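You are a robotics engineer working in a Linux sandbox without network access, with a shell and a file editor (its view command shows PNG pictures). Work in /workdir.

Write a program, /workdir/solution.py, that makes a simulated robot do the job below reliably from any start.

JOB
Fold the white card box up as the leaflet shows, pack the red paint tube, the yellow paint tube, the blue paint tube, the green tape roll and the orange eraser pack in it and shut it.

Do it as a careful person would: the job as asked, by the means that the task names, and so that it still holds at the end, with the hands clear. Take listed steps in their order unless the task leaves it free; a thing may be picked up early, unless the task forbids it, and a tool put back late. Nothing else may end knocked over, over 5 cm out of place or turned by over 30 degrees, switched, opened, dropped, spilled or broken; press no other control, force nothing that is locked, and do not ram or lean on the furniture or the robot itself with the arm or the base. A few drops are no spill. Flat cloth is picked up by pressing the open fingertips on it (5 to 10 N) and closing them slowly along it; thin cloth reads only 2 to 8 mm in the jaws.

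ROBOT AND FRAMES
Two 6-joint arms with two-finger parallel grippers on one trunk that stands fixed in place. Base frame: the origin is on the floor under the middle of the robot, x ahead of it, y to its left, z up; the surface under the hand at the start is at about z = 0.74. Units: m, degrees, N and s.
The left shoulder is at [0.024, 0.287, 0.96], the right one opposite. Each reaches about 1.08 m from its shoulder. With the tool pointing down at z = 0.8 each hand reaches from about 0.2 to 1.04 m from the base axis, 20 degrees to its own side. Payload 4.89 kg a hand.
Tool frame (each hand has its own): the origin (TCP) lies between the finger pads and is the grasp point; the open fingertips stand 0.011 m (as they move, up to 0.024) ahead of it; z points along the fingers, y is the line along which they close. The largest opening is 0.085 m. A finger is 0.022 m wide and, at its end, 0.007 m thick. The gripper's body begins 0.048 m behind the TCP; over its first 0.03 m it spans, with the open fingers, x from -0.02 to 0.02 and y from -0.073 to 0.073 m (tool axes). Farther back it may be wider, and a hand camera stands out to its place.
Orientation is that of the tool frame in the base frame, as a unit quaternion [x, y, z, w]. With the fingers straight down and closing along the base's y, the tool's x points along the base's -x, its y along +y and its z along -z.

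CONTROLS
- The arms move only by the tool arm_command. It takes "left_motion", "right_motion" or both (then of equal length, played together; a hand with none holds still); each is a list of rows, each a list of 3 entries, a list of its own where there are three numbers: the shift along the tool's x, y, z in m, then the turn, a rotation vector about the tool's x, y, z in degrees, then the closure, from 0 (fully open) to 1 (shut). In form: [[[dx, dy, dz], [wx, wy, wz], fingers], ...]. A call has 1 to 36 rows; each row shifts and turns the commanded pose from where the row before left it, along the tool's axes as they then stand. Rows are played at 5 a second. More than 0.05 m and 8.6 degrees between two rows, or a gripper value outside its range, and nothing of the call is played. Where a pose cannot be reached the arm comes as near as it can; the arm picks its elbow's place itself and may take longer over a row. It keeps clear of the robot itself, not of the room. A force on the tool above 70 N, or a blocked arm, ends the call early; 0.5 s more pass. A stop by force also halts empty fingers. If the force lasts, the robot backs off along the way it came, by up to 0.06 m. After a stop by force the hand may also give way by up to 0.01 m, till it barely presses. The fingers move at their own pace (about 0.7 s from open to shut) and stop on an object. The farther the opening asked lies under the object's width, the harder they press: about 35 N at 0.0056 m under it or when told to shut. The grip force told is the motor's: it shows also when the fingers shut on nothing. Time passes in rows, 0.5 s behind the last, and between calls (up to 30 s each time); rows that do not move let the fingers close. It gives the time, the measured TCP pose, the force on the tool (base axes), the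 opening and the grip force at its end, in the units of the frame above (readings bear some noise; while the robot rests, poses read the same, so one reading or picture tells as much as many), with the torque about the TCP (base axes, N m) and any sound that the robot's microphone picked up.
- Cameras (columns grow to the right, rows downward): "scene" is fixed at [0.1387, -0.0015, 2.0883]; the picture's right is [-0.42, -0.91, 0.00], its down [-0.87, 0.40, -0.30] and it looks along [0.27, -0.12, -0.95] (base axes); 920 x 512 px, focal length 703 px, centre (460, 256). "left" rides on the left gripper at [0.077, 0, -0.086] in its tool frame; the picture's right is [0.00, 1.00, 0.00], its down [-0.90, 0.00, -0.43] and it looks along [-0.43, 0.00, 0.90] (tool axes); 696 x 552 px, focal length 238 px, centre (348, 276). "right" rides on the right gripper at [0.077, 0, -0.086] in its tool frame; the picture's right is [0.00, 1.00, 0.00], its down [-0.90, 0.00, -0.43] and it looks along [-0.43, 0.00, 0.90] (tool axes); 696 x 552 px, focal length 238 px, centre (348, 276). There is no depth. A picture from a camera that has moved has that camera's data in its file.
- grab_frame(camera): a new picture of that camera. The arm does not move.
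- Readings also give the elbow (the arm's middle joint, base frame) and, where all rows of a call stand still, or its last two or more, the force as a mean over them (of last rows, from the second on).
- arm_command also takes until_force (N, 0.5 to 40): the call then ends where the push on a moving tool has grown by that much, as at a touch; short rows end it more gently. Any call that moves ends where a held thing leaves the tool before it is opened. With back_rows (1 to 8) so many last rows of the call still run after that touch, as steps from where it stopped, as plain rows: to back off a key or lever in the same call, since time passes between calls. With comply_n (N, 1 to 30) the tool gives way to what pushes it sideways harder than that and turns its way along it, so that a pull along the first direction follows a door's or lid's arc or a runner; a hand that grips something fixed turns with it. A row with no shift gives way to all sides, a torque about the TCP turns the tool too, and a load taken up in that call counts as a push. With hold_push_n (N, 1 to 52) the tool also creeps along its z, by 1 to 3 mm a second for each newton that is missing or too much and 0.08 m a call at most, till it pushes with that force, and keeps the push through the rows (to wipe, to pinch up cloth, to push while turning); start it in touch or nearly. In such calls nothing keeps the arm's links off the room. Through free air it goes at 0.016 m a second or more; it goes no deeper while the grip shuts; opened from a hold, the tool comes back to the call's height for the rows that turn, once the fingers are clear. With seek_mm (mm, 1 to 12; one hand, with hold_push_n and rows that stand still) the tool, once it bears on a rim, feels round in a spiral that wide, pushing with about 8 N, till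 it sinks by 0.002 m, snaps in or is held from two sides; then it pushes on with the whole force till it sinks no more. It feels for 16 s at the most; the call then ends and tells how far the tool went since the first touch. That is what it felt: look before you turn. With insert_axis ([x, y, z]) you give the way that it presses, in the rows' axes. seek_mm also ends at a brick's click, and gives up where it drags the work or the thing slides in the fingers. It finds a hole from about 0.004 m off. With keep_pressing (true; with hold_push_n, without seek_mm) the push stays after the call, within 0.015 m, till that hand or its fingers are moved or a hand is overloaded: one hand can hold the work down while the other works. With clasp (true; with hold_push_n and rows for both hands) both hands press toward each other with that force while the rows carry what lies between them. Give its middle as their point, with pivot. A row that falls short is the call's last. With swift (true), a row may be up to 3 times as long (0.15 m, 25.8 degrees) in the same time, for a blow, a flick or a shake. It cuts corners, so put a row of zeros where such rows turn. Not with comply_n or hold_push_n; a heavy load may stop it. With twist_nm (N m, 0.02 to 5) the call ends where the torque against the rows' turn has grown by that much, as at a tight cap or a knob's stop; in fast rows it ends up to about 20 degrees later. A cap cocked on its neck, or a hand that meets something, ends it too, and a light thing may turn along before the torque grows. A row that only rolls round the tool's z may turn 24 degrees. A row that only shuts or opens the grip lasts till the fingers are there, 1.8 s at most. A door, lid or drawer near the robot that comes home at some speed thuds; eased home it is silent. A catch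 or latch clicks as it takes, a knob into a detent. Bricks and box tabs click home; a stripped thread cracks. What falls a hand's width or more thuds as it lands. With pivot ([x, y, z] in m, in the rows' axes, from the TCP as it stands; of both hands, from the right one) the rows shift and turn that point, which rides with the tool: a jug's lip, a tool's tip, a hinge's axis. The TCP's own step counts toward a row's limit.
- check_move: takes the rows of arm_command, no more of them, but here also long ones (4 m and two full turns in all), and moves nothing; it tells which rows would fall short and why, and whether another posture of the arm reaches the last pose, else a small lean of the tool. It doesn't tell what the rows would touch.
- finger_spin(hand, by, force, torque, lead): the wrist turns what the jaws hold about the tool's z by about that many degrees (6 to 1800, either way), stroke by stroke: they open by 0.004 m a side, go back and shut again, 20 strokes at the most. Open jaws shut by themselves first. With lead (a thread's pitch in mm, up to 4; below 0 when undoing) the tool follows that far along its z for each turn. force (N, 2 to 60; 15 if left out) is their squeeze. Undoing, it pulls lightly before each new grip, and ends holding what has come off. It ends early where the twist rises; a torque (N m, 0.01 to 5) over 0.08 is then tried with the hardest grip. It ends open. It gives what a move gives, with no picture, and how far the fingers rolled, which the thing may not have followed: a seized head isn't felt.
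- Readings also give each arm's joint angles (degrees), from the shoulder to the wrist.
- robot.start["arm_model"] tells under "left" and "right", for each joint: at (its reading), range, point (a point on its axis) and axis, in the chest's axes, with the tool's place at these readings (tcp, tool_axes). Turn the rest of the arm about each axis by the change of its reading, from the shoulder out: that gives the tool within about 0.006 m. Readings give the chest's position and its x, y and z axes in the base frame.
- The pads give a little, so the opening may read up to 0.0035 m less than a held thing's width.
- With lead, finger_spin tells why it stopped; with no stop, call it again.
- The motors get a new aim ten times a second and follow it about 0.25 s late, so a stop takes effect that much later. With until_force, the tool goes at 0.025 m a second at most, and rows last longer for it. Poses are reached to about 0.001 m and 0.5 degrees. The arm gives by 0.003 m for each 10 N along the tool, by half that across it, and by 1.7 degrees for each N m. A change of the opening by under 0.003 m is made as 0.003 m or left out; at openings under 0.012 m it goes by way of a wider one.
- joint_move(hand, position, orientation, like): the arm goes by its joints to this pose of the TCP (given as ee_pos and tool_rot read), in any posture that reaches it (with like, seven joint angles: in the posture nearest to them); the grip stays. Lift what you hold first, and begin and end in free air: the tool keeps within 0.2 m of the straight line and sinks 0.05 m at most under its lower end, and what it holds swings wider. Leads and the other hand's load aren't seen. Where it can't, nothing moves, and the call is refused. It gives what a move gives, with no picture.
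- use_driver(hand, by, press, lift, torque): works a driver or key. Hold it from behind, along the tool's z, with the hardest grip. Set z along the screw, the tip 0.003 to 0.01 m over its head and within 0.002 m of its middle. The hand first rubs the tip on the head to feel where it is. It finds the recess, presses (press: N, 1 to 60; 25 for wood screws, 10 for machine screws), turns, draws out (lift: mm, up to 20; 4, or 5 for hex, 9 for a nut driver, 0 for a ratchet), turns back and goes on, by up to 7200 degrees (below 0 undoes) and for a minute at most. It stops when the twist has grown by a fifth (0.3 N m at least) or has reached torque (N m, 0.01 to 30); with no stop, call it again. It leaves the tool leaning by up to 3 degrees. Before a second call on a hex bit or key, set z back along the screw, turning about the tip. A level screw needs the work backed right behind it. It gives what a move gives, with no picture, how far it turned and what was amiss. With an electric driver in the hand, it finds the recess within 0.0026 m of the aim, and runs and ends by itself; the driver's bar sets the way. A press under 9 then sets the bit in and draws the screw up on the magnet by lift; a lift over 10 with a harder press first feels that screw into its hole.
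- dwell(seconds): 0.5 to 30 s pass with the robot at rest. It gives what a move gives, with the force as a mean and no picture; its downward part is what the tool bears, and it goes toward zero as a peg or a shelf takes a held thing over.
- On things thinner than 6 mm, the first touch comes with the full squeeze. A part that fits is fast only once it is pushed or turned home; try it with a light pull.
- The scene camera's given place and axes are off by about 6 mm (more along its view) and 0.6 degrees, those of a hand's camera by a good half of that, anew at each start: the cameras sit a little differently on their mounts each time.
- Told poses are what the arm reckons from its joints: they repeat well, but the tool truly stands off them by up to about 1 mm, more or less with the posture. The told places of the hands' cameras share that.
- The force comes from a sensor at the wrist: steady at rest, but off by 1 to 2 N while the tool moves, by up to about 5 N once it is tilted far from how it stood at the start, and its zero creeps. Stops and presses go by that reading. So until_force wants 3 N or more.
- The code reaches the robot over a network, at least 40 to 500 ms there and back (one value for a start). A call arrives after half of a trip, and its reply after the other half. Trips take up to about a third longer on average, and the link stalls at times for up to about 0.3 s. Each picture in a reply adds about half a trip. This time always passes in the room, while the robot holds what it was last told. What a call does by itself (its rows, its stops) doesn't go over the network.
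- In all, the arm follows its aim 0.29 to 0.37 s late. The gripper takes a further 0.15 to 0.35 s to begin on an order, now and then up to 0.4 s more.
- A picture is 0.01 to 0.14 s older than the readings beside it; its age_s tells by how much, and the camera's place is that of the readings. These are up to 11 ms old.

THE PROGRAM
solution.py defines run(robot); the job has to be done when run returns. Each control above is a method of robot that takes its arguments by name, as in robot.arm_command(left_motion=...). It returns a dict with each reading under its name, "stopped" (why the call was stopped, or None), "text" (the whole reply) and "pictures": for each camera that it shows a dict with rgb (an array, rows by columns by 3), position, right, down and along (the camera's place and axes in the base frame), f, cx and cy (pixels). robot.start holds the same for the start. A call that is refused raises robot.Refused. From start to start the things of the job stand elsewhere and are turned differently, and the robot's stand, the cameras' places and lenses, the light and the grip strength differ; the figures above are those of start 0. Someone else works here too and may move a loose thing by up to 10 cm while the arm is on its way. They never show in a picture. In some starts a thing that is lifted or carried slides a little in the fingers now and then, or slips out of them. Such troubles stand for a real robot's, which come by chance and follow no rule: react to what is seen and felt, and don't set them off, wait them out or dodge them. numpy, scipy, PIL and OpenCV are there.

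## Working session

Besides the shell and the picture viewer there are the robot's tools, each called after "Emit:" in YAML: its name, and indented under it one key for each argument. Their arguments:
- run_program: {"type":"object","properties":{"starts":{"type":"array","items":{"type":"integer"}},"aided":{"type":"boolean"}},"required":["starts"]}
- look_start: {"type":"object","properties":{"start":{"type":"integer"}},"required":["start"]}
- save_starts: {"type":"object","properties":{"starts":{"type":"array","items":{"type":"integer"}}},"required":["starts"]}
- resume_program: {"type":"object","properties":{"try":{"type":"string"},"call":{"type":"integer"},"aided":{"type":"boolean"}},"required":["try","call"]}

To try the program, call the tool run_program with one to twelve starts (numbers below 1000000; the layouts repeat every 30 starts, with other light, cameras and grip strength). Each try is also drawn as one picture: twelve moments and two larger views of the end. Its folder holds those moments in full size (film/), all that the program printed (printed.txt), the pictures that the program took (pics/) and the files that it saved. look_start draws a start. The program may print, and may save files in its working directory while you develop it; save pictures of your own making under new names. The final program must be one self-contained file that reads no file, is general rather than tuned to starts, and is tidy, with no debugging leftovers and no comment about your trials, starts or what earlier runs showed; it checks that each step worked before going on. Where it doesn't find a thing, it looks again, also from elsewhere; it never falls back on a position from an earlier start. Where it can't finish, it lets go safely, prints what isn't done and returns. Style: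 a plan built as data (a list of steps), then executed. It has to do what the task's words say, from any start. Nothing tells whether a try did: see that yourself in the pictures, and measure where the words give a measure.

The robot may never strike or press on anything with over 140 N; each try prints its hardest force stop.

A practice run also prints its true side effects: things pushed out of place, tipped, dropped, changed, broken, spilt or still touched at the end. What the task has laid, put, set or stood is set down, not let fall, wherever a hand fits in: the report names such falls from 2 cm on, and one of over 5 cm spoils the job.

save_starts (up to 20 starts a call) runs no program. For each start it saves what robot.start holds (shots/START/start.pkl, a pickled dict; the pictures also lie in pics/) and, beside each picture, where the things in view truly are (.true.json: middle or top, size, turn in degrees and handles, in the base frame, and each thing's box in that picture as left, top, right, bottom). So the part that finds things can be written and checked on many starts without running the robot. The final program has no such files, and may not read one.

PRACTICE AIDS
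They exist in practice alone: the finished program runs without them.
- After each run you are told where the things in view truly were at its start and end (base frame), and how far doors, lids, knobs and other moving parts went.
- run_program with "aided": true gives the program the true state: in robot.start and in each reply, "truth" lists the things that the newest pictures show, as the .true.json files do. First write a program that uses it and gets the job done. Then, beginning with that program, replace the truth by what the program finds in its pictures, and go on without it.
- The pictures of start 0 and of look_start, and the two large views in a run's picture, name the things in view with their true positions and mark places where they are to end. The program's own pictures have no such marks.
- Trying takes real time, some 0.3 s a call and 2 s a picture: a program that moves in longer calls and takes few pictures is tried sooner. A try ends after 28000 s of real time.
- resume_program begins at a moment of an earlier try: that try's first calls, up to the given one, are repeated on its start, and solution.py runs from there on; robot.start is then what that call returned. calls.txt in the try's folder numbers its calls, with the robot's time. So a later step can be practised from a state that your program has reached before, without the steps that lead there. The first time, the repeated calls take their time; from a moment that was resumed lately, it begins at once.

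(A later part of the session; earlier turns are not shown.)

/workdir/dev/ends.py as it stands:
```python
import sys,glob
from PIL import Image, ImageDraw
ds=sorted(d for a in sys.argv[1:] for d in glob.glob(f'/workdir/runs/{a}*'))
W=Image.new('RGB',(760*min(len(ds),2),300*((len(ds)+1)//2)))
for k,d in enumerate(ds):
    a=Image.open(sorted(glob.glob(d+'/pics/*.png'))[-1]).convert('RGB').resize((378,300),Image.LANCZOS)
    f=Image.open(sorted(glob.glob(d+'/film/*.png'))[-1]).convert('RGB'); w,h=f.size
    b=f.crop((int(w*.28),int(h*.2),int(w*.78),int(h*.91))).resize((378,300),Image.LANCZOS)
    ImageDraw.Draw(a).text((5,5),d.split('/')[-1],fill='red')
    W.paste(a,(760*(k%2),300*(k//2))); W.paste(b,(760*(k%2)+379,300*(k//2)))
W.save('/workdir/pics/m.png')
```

Emit:
run_program:
  starts: [662,693,724,755,787,818,850]

```text
start 662: the program ran to its end; ended at 849 s after 392 calls; force stops 0; side effects: none; picture: runs/092_start662/film.png
truly, at the start (base frame, m): white card box middle [0.464, -0.031, 0.741], turned -91.0 degrees; red paint tube middle [0.433, 0.267, 0.75], turned 66.0 degrees; white card box inside top [0.466, -0.031, 0.743], turned -91.0 degrees; yellow paint tube middle [0.529, 0.318, 0.75], turned 41.0 degrees; blue paint tube middle [0.577, 0.186, 0.75], turned -179.0 degrees; green tape roll middle [0.514, -0.241, 0.749], turned -71.0 degrees; orange eraser pack middle [0.422, -0.273, 0.749], turned 29.0 degrees; white card box right lid wing middle [0.643, -0.144, 0.741], turned to 0.0 degrees (shut 90.0, open 0.0); white card box right back ear middle [0.553, -0.152, 0.741], turned to 0.0 degrees (shut 90.0, open 0.0); white card box lid flap middle [0.725, -0.037, 0.741], turned to 0.0 degrees (shut 90.0,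 open 0.0); white card box lid middle [0.643, -0.035, 0.741], turned to -0.0 degrees (shut 90.0, open 0.0); white card box back wall middle [0.556, -0.033, 0.741], turned to -0.0 degrees (shut 90.0, open 0.0); brass post bar middle [0.592, 0.412, 0.778], turned -90.0 degrees; white card box right side middle [0.462, -0.15, 0.741], turned to 0.0 degrees (shut 90.0, open 0.0); leather washer middle [0.535, 0.412, 0.758], turned 90.0 degrees; white card box left lid wing middle [0.648, 0.074, 0.741], turned to 0.0 degrees (shut 90.0, open 0.0)
truly, at the end (base frame, m): white card box middle [0.454, -0.016, 0.741], turned -90.0 degrees; red paint tube middle [0.455, 0.05, 0.753], turned 0.0 degrees; white card box inside top [0.455, -0.016, 0.743], turned -90.0 degrees; yellow paint tube middle [0.453, 0.012, 0.753], turned 0.0 degrees; blue paint tube middle [0.459, -0.079, 0.753], turned 180.0 degrees; green tape roll middle [0.49, -0.034, 0.752], turned 15.0 degrees; orange eraser pack middle [0.431, -0.035, 0.752], turned 90.0 degrees; brass thumb nut middle [0.435, 0.412, 0.754], turned 90.0 degrees; leather washer middle [0.485, 0.412, 0.758], turned 90.0 degrees; drying rest middle [0.505, 0.555, 0.747], turned -90.0 degrees; fittings board middle [0.495, 0.412, 0.749], turned -90.0 degrees; leather washer middle [0.535, 0.412, 0.758], turned 90.0 degrees; red journal section middle [0.549, 0.555, 0.756], turned -90.0 degrees; brass post bar middle [0.592, 0.412, 0.778], turned -90.0 degrees; pink journal section middle [0.637, 0.555, 0.756], turned -90.0 degrees
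truly, parts that move: white card box right lid wing turns from 90 (shut) to 0 (open) degrees: 0 at the start, 0 to 163 on the way, 95.9 at the end; white card box right back ear turns from 90 (shut) to 0 (open) degrees: 0 at the start, -43.5 to 157.7 on the way, 89.5 at the end; white card box lid flap turns from 90 (shut) to 0 (open) degrees: 0 at the start, -2.5 to 103.6 on the way, 85.4 at the end; white card box lid turns from 90 (shut) to 0 (open) degrees: -0 at the start, -0 to 94.2 on the way, 94.2 at the end; white card box back wall turns from 90 (shut) to 0 (open) degrees: -0 at the start, -0.1 to 89.1 on the way, 87.3 at the end; white card box right side turns from 90 (shut) to 0 (open) degrees: 0 at the start, 0 to 150.3 on the way, 89.7 at the end; white card box left lid wing turns from 90 (shut) to 0 (open) degrees: 0 at the start, 0 to 164.2 on the way, 97.1 at the end; white card box front wall turns from 90 (shut) to 0 (open) degrees: -0 at the start, -0 to 91.8 on the way, 89.4 at the end

start 693: the program ran to its end; ended at 865 s after 441 calls; force stops 0; side effects: none; picture: runs/092_start693/film.png
truly, at the start (base frame, m): white card box middle [0.594, -0.084, 0.741], turned -95.0 degrees; red paint tube middle [0.642, 0.116, 0.75], turned 151.0 degrees; white card box inside top [0.596, -0.084, 0.743], turned -95.0 degrees; yellow paint tube middle [0.518, 0.128, 0.75], turned -84.0 degrees; blue paint tube middle [0.434, 0.157, 0.75], turned 59.0 degrees; green tape roll middle [0.641, -0.282, 0.749], turned -50.0 degrees; orange eraser pack middle [0.754, -0.283, 0.749], turned -90.0 degrees; white card box left front ear middle [0.511, 0.043, 0.741], turned to -0.0 degrees (shut 90.0, open 0.0); white card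 box left side middle [0.605, 0.035, 0.741], turned to 0.0 degrees (shut 90.0, open 0.0); leather washer middle [0.585, 0.312, 0.758], turned 90.0 degrees; brass thumb nut middle [0.535, 0.312, 0.754], turned 90.0 degrees; brass thumb nut middle [0.485, 0.312, 0.754], turned 90.0 degrees; leather washer middle [0.635, 0.312, 0.758], turned 90.0 degrees; white card box left back ear middle [0.696, 0.026, 0.741], turned to 0.0 degrees (shut 90.0, open 0.0); fittings board middle [0.595, 0.312, 0.749], turned -90.0 degrees; brass post bar middle [0.692, 0.312, 0.778], turned -90.0 degrees
truly, at the end (base frame, m): white card box middle [0.485, -0.119, 0.741], turned -89.0 degrees; red paint tube middle [0.488, -0.053, 0.753], turned -177.0 degrees; white card box inside top [0.487, -0.119, 0.743], turned -89.0 degrees; yellow paint tube middle [0.484, -0.091, 0.753], turned 2.0 degrees; blue paint tube middle [0.488, -0.181, 0.753], turned 0.0 degrees; green tape roll middle [0.523, -0.134, 0.752], turned 47.0 degrees; orange eraser pack middle [0.464, -0.136, 0.752], turned -89.0 degrees; orange journal section middle [0.473, 0.455, 0.756], turned -90.0 degrees; purple journal section middle [0.561, 0.455, 0.756], turned -90.0 degrees; black back cover middle [0.48, 0.68, 0.756], turned -90.0 degrees; brass thumb nut middle [0.485, 0.312, 0.754], turned 90.0 degrees; drying rest middle [0.48, 0.68, 0.747], turned -90.0 degrees; drying rest middle [0.605, 0.455, 0.747], turned -90.0 degrees; brass thumb nut middle [0.535, 0.312, 0.754], turned 90.0 degrees; red journal section middle [0.649, 0.455, 0.756], turned -90.0 degrees; leather washer middle [0.585, 0.312, 0.758], turned 90.0 degrees
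truly, parts that move: white card box left front ear turns from 90 (shut) to 0 (open) degrees: -0 at the start, -39.8 to 151.8 on the way, 89.6 at the end; white card box left side turns from 90 (shut) to 0 (open) degrees: 0 at the start, 0 to 149.4 on the way, 89 at the end; white card box left back ear turns from 90 (shut) to 0 (open) degrees: 0 at the start, -39.8 to 158.2 on the way, 89.5 at the end; white card box right side turns from 90 (shut) to 0 (open) degrees: 0 at the start, 0 to 149.6 on the way, 89.4 at the end; white card box right front ear turns from 90 (shut) to 0 (open) degrees: -0 at the start, -40.7 to 151.9 on the way, 89.6 at the end; white card box right back ear turns from 90 (shut) to 0 (open) degrees: 0 at the start, -40.6 to 159.1 on the way, 89.5 at the end; white card box front wall turns from 90 (shut) to 0 (open) degrees: -0 at the start, -0 to 92.3 on the way, 89.4 at the end; white card box back wall turns from 90 (shut) to 0 (open) degrees: -0 at the start, -0 to 90.7 on the way, 87.3 at the end

start 724: the program ran to its end; ended at 868 s after 455 calls; force stops 0; side effects: none; picture: runs/092_start724/film.png
truly, at the start (base frame, m): white card box middle [0.534, 0.071, 0.741], turned -56.0 degrees; red paint tube middle [0.435, 0.3, 0.75], turned 107.0 degrees; white card box inside top [0.535, 0.072, 0.743], turned -56.0 degrees; yellow paint tube middle [0.528, 0.356, 0.75], turned -65.0 degrees; blue paint tube middle [0.347, 0.253, 0.75], turned 69.0 degrees; green tape roll middle [0.473, -0.185, 0.749], turned -1.0 degrees; orange eraser pack middle [0.609, -0.143, 0.749], turned 112.0 degrees; leather washer middle [0.535, 0.462, 0.758], turned 90.0 degrees; leather washer middle [0.485, 0.462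, 0.758], turned 90.0 degrees; brass post bar middle [0.592, 0.462, 0.778], turned -90.0 degrees; fittings board middle [0.495, 0.462, 0.749], turned -90.0 degrees; brass thumb nut middle [0.435, 0.462, 0.754], turned 90.0 degrees; brass thumb nut middle [0.385, 0.462, 0.754], turned 90.0 degrees; white card box left lid wing middle [0.623, 0.262, 0.741], turned to 0.0 degrees (shut 90.0, open 0.0); white card box left back ear middle [0.543, 0.221, 0.741], turned to 0.0 degrees (shut 90.0, open 0.0); red journal section middle [0.549, 0.605, 0.756], turned -90.0 degrees
truly, at the end (base frame, m): white card box middle [0.444, 0.033, 0.741], turned -90.0 degrees; red paint tube middle [0.449, 0.098, 0.753], turned 180.0 degrees; white card box inside top [0.446, 0.033, 0.743], turned -90.0 degrees; yellow paint tube middle [0.443, 0.062, 0.753], turned -1.0 degrees; blue paint tube middle [0.444, -0.028, 0.753], turned 0.0 degrees; green tape roll middle [0.482, 0.017, 0.752], turned 74.0 degrees; orange eraser pack middle [0.422, 0.016, 0.752], turned -91.0 degrees; brass thumb nut middle [0.385, 0.462, 0.754], turned 90.0 degrees; brass thumb nut middle [0.435, 0.462, 0.754], turned 90.0 degrees; leather washer middle [0.485, 0.462, 0.758], turned 90.0 degrees; orange journal section middle [0.373, 0.605, 0.756], turned -90.0 degrees; purple journal section middle [0.461, 0.605, 0.756], turned -90.0 degrees; fittings board middle [0.495, 0.462, 0.749], turned -90.0 degrees; leather washer middle [0.535, 0.462, 0.758], turned 90.0 degrees; drying rest middle [0.505, 0.605, 0.747], turned -90.0 degrees; red journal section middle [0.549, 0.605, 0.756], turned -90.0 degrees
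truly, parts that move: white card box left lid wing turns from 90 (shut) to 0 (open) degrees: 0 at the start, 0 to 166.8 on the way, 98.4 at the end; white card box left back ear turns from 90 (shut) to 0 (open) degrees: 0 at the start, -40.9 to 161.2 on the way, 89.4 at the end; white card box right front ear turns from 90 (shut) to 0 (open) degrees: -0 at the start, -40 to 151.4 on the way, 89.6 at the end; white card box left side turns from 90 (shut) to 0 (open) degrees: 0 at the start, 0 to 149.6 on the way, 89.4 at the end; white card box lid turns from 90 (shut) to 0 (open) degrees: -0 at the start, -0 to 93.6 on the way, 93.6 at the end; white card box back wall turns from 90 (shut) to 0 (open) degrees: -0 at the start, -0 to 90.7 on the way, 87.3 at the end; white card box front wall turns from 90 (shut) to 0 (open) degrees: -0 at the start, -0 to 92.4 on the way, 89.3 at the end; white card box wall top turns from 90 (shut) to 0 (open) degrees: -0 at the start, -0 to 97.6 on the way, 91.1 at the end
pack the blue paint tube: the blue paint tube slipped out

start 755: the program ran to its end; ended at 941 s after 426 calls; force stops 0; side effects: none; picture: runs/092_start755/film.png
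truly, at the start (base frame, m): white card box middle [0.5, 0.029, 0.741], turned -81.0 degrees; red paint tube middle [0.398, 0.214, 0.75], turned -16.0 degrees; white card box inside top [0.502, 0.029, 0.743], turned -81.0 degrees; yellow paint tube middle [0.607, 0.223, 0.75], turned -8.0 degrees; blue paint tube middle [0.481, 0.346, 0.75], turned 164.0 degrees; green tape roll middle [0.678, -0.27, 0.749], turned 57.0 degrees; orange eraser pack middle [0.64, -0.145, 0.749], turned 77.0 degrees; white card box right side middle [0.519, -0.088, 0.741], turned to 0.0 degrees (shut 90.0, open 0.0); white card box right back ear middle [0.608, -0.074, 0.741], turned to 0.0 degrees (shut 90.0, open 0.0); white card box right front ear middle [0.425, -0.103, 0.741], turned to -0.0 degrees (shut 90.0, open 0.0); leather washer middle [0.535, 0.412, 0.758], turned 90.0 degrees; leather washer middle [0.485, 0.412, 0.758], turned 90.0 degrees; brass post bar middle [0.592, 0.412, 0.778], turned -90.0 degrees; white card box left back ear middle [0.571, 0.161, 0.741], turned to 0.0 degrees (shut 90.0, open 0.0); fittings board middle [0.495, 0.412, 0.749], turned -90.0 degrees; white card box right lid wing middle [0.696, -0.05, 0.741], turned to 0.0 degrees (shut 90.0, open 0.0)
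truly, at the end (base frame, m): white card box middle [0.381, -0.014, 0.741], turned -90.0 degrees; red paint tube middle [0.38, 0.052, 0.753], turned -2.0 degrees; white card box inside top [0.382, -0.014, 0.743], turned -90.0 degrees; yellow paint tube middle [0.38, 0.013, 0.753], turned 0.0 degrees; blue paint tube middle [0.385, -0.076, 0.753], turned 179.0 degrees; green tape roll middle [0.419, -0.031, 0.752], turned 144.0 degrees; orange eraser pack middle [0.359, -0.031, 0.752], turned 90.0 degrees; orange journal section middle [0.373, 0.555, 0.756], turned -90.0 degrees; purple journal section middle [0.461, 0.555, 0.756], turned -90.0 degrees; brass thumb nut middle [0.385, 0.412, 0.754], turned 90.0 degrees; brass thumb nut middle [0.435, 0.412, 0.754], turned 90.0 degrees; leather washer middle [0.485, 0.412, 0.758], turned 90.0 degrees; drying rest middle [0.505, 0.555, 0.747], turned -90.0 degrees; fittings board middle [0.495, 0.412, 0.749], turned -90.0 degrees; leather washer middle [0.535, 0.412, 0.758], turned 90.0 degrees; red journal section middle [0.549, 0.555, 0.756], turned -90.0 degrees
truly, parts that move: white card box right side turns from 90 (shut) to 0 (open) degrees: 0 at the start, 0 to 150.3 on the way, 89.7 at the end; white card box right back ear turns from 90 (shut) to 0 (open) degrees: 0 at the start, -43.4 to 158.1 on the way, 89.4 at the end; white card box right front ear turns from 90 (shut) to 0 (open) degrees: -0 at the start, -43.5 to 154.1 on the way, 89.6 at the end; white card box left back ear turns from 90 (shut) to 0 (open) degrees: 0 at the start, -45.9 to 159 on the way, 89.4 at the end; white card box right lid wing turns from 90 (shut) to 0 (open) degrees: 0 at the start, 0 to 163.3 on the way, 96.2 at the end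; white card box left lid wing turns from 90 (shut) to 0 (open) degrees: 0 at the start, 0 to 161.3 on the way, 95.3 at the end; white card box left side turns from 90 (shut) to 0 (open) degrees: 0 at the start, 0 to 150.9 on the way, 89.7 at the end; white card box front wall turns from 90 (shut) to 0 (open) degrees: -0 at the start, -0 to 92.2 on the way, 89.4 at the end

start 787: the program ran to its end; ended at 994 s after 450 calls; force stops 0; side effects: none; picture: runs/092_start787/film.png
truly, at the start (base frame, m): white card box middle [0.568, -0.109, 0.741], turned -114.0 degrees; red paint tube middle [0.508, 0.113, 0.75], turned -40.0 degrees; white card box inside top [0.57, -0.11, 0.743], turned -114.0 degrees; yellow paint tube middle [0.744, 0.105, 0.75], turned 38.0 degrees; blue paint tube middle [0.655, 0.177, 0.75], turned -112.0 degrees; green tape roll middle [0.451, -0.325, 0.749], turned -81.0 degrees; orange eraser pack middle [0.399, -0.241, 0.749], turned 99.0 degrees; white card box right back ear middle [0.604, -0.255, 0.741], turned to 0.0 degrees (shut 90.0, open 0.0); white card box right lid wing middle [0.69, -0.282, 0.741], turned to 0.0 degrees (shut 90.0, open 0.0); white card box right side middle [0.52, -0.218, 0.741], turned to 0.0 degrees (shut 90.0, open 0.0); leather washer middle [0.535, 0.312, 0.758], turned 90.0 degrees; white card box left front ear middle [0.53, 0.038, 0.741], turned to -0.0 degrees (shut 90.0, open 0.0); leather washer middle [0.585, 0.312, 0.758], turned 90.0 degrees; brass thumb nut middle [0.485, 0.312, 0.754], turned 90.0 degrees; fittings board middle [0.545, 0.312, 0.749], turned -90.0 degrees; brass post bar middle [0.642, 0.312, 0.778], turned -90.0 degrees
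truly, at the end (base frame, m): white card box middle [0.451, -0.07, 0.741], turned -90.0 degrees; red paint tube middle [0.45, -0.004, 0.753], turned -1.0 degrees; white card box inside top [0.452, -0.07, 0.743], turned -90.0 degrees; yellow paint tube middle [0.451, -0.042, 0.753], turned -1.0 degrees; blue paint tube middle [0.454, -0.132, 0.753], turned 180.0 degrees; green tape roll middle [0.488, -0.088, 0.752], turned 13.0 degrees; orange eraser pack middle [0.428, -0.087, 0.752], turned -91.0 degrees; orange journal section middle [0.423, 0.455, 0.756], turned -90.0 degrees; purple journal section middle [0.511, 0.455, 0.756], turned -90.0 degrees; drying rest middle [0.555, 0.455, 0.747], turned -90.0 degrees; black back cover middle [0.43, 0.68, 0.756], turned -90.0 degrees; brass thumb nut middle [0.435, 0.312, 0.754], turned 90.0 degrees; drying rest middle [0.43, 0.68, 0.747], turned -90.0 degrees; red journal section middle [0.599, 0.455, 0.756], turned -90.0 degrees; brass thumb nut middle [0.485, 0.312, 0.754], turned 90.0 degrees; leather washer middle [0.535, 0.312, 0.758], turned 90.0 degrees
truly, parts that move: white card box right back ear turns from 90 (shut) to 0 (open) degrees: 0 at the start, -44.5 to 158 on the way, 89.5 at the end; white card box right lid wing turns from 90 (shut) to 0 (open) degrees: 0 at the start, 0 to 164.2 on the way, 97.1 at the end; white card box right side turns from 90 (shut) to 0 (open) degrees: 0 at the start, 0 to 150.6 on the way, 90.2 at the end; white card box left front ear turns from 90 (shut) to 0 (open) degrees: -0 at the start, -45.6 to 148.8 on the way, 89.6 at the end; white card box back wall turns from 90 (shut) to 0 (open) degrees: -0 at the start, -0.1 to 90.7 on the way, 87.4 at the end; white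 card box front wall turns from 90 (shut) to 0 (open) degrees: -0 at the start, -0 to 91.6 on the way, 89.3 at the end; white card box wall top turns from 90 (shut) to 0 (open) degrees: -0 at the start, -0 to 97.7 on the way, 90.4 at the end; white card box left side turns from 90 (shut) to 0 (open) degrees: 0 at the start, 0 to 150.9 on the way, 90.4 at the end

start 818: the program ran to its end; ended at 780 s after 400 calls; force stops 0; side effects: none; picture: runs/092_start818/film.png
truly, at the start (base frame, m): white card box middle [0.532, -0.016, 0.741], turned -93.0 degrees; red paint tube middle [0.536, 0.268, 0.75], turned 150.0 degrees; white card box inside top [0.533, -0.016, 0.743], turned -93.0 degrees; yellow paint tube middle [0.399, 0.303, 0.75], turned -117.0 degrees; blue paint tube middle [0.766, 0.25, 0.75], turned 175.0 degrees; green tape roll middle [0.626, -0.249, 0.749], turned -163.0 degrees; orange eraser pack middle [0.704, -0.205, 0.749], turned 163.0 degrees; white card box right back ear middle [0.617, -0.14, 0.741], turned to 0.0 degrees (shut 90.0, open 0.0); white card box right side middle [0.526, -0.135, 0.741], turned to 0.0 degrees (shut 90.0, open 0.0); white card box right lid wing middle [0.707, -0.134, 0.741], turned to 0.0 degrees (shut 90.0, open 0.0); white card box right front ear middle [0.432, -0.131, 0.741], turned to -0.0 degrees (shut 90.0, open 0.0); white card box back wall middle [0.623, -0.021, 0.741], turned to -0.0 degrees (shut 90.0, open 0.0); leather washer middle [0.535, 0.412, 0.758], turned 90.0 degrees; leather washer middle [0.585, 0.412, 0.758], turned 90.0 degrees; brass thumb nut middle [0.485, 0.412, 0.754], turned 90.0 degrees; fittings board middle [0.545, 0.412, 0.749], turned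 -90.0 degrees
truly, at the end (base frame, m): white card box middle [0.452, -0.021, 0.741], turned -90.0 degrees; red paint tube middle [0.455, 0.047, 0.753], turned -180.0 degrees; white card box inside top [0.454, -0.021, 0.743], turned -90.0 degrees; yellow paint tube middle [0.456, 0.008, 0.753], turned -179.0 degrees; blue paint tube middle [0.455, -0.083, 0.753], turned -180.0 degrees; green tape roll middle [0.49, -0.037, 0.752], turned -77.0 degrees; orange eraser pack middle [0.431, -0.038, 0.752], turned -90.0 degrees; orange journal section middle [0.423, 0.555, 0.756], turned -90.0 degrees; brass thumb nut middle [0.435, 0.412, 0.754], turned 90.0 degrees; purple journal section middle [0.511, 0.555, 0.756], turned -90.0 degrees; brass thumb nut middle [0.485, 0.412, 0.754], turned 90.0 degrees; leather washer middle [0.535, 0.412, 0.758], turned 90.0 degrees; drying rest middle [0.555, 0.555, 0.747], turned -90.0 degrees; fittings board middle [0.545, 0.412, 0.749], turned -90.0 degrees; leather washer middle [0.585, 0.412, 0.758], turned 90.0 degrees; red journal section middle [0.599, 0.555, 0.756], turned -90.0 degrees
truly, parts that move: white card box right back ear turns from 90 (shut) to 0 (open) degrees: 0 at the start, -48.6 to 155.6 on the way, 89.4 at the end; white card box right side turns from 90 (shut) to 0 (open) degrees: 0 at the start, 0 to 151.7 on the way, 90.7 at the end; white card box right lid wing turns from 90 (shut) to 0 (open) degrees: 0 at the start, 0 to 164 on the way, 95.9 at the end; white card box right front ear turns from 90 (shut) to 0 (open) degrees: -0 at the start, -48.6 to 150.9 on the way, 89.6 at the end; white card box back wall turns from 90 (shut) to 0 (open) degrees: -0 at the start, -0.2 to 90.5 on the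 way, 87.3 at the end; white card box front wall turns from 90 (shut) to 0 (open) degrees: -0 at the start, -0 to 91.7 on the way, 89.4 at the end; white card box wall top turns from 90 (shut) to 0 (open) degrees: -0 at the start, -0 to 97.9 on the way, 93.9 at the end; white card box left side turns from 90 (shut) to 0 (open) degrees: 0 at the start, 0 to 152.4 on the way, 90.8 at the end

start 850: the program ran to its end; ended at 828 s after 437 calls; force stops 0; side effects: none; picture: runs/092_start850/film.png
truly, at the start (base frame, m): white card box middle [0.57, 0.14, 0.741], turned -77.0 degrees; red paint tube middle [0.661, 0.314, 0.75], turned -67.0 degrees; white card box inside top [0.572, 0.14, 0.743], turned -77.0 degrees; yellow paint tube middle [0.528, 0.367, 0.75], turned -122.0 degrees; blue paint tube middle [0.759, 0.457, 0.75], turned -88.0 degrees; green tape roll middle [0.634, -0.09, 0.749], turned -26.0 degrees; orange eraser pack middle [0.503, -0.092, 0.749], turned 97.0 degrees; white card box left side middle [0.544, 0.256, 0.741], turned to 0.0 degrees (shut 90.0, open 0.0); white card box left front ear middle [0.452, 0.236, 0.741], turned to -0.0 degrees (shut 90.0, open 0.0); white card box right side middle [0.596, 0.024, 0.741], turned to 0.0 degrees (shut 90.0, open 0.0); brass thumb nut middle [0.485, 0.512, 0.754], turned 90.0 degrees; brass thumb nut middle [0.535, 0.512, 0.754], turned 90.0 degrees; white card box right back ear middle [0.685, 0.044, 0.741], turned to 0.0 degrees (shut 90.0, open 0.0); white card box left back ear middle [0.633, 0.276, 0.741], turned to 0.0 degrees (shut 90.0, open 0.0); leather washer middle [0.585, 0.512, 0.758], turned 90.0 degrees; white card box right front ear middle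 [0.504, 0.004, 0.741], turned to -0.0 degrees (shut 90.0, open 0.0)
truly, at the end (base frame, m): white card box middle [0.48, 0.058, 0.741], turned -90.0 degrees; red paint tube middle [0.477, 0.122, 0.753], turned 0.0 degrees; white card box inside top [0.481, 0.058, 0.743], turned -90.0 degrees; yellow paint tube middle [0.483, 0.086, 0.753], turned -178.0 degrees; blue paint tube middle [0.487, -0.004, 0.753], turned -180.0 degrees; green tape roll middle [0.516, 0.041, 0.752], turned 52.0 degrees; orange eraser pack middle [0.456, 0.039, 0.752], turned 90.0 degrees; brass thumb nut middle [0.485, 0.512, 0.754], turned 90.0 degrees; brass thumb nut middle [0.535, 0.512, 0.754], turned 90.0 degrees; orange journal section middle [0.473, 0.655, 0.756], turned -90.0 degrees; leather washer middle [0.585, 0.512, 0.758], turned 90.0 degrees; fittings board middle [0.595, 0.512, 0.749], turned -90.0 degrees; purple journal section middle [0.561, 0.655, 0.756], turned -90.0 degrees; leather washer middle [0.635, 0.512, 0.758], turned 90.0 degrees; drying rest middle [0.605, 0.655, 0.747], turned -90.0 degrees; brass post bar middle [0.692, 0.512, 0.778], turned -90.0 degrees
truly, parts that move: white card box left side turns from 90 (shut) to 0 (open) degrees: 0 at the start, 0 to 152 on the way, 91.1 at the end; white card box left front ear turns from 90 (shut) to 0 (open) degrees: -0 at the start, -49.8 to 154.1 on the way, 89.6 at the end; white card box right side turns from 90 (shut) to 0 (open) degrees: 0 at the start, 0 to 149.9 on the way, 90.3 at the end; white card box right back ear turns from 90 (shut) to 0 (open) degrees: 0 at the start, -41.6 to 162 on the way, 91.1 at the end; white card box left back ear turns from 90 (shut) to 0 (open) degrees: 0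 at the start, -49.8 to 161 on the way, 91.6 at the end; white card box right front ear turns from 90 (shut) to 0 (open) degrees: -0 at the start, -41.7 to 154.2 on the way, 89.6 at the end; white card box back wall turns from 90 (shut) to 0 (open) degrees: -0 at the start, -0 to 90.7 on the way, 87.4 at the end; white card box left lid wing turns from 90 (shut) to 0 (open) degrees: -0 at the start, -0 to 164.1 on the way, 96.7 at the end
```

```bash
cd /workdir; cmp solution.py bak/final_092.py && echo same; ls -d runs/09[2-9]*; python3 dev/ends.py 092; for r in runs/092_start*; do echo == $r; cut -c1-200 $r/printed.txt; done
```

```text
same
runs/092_start662
runs/092_start693
runs/092_start724
runs/092_start755
runs/092_start787
runs/092_start818
runs/092_start850
== runs/092_start662
== runs/092_start693
== runs/092_start724
pack the blue paint tube: the blue paint tube slipped out
== runs/092_start755
== runs/092_start787
== runs/092_start818
== runs/092_start850
```

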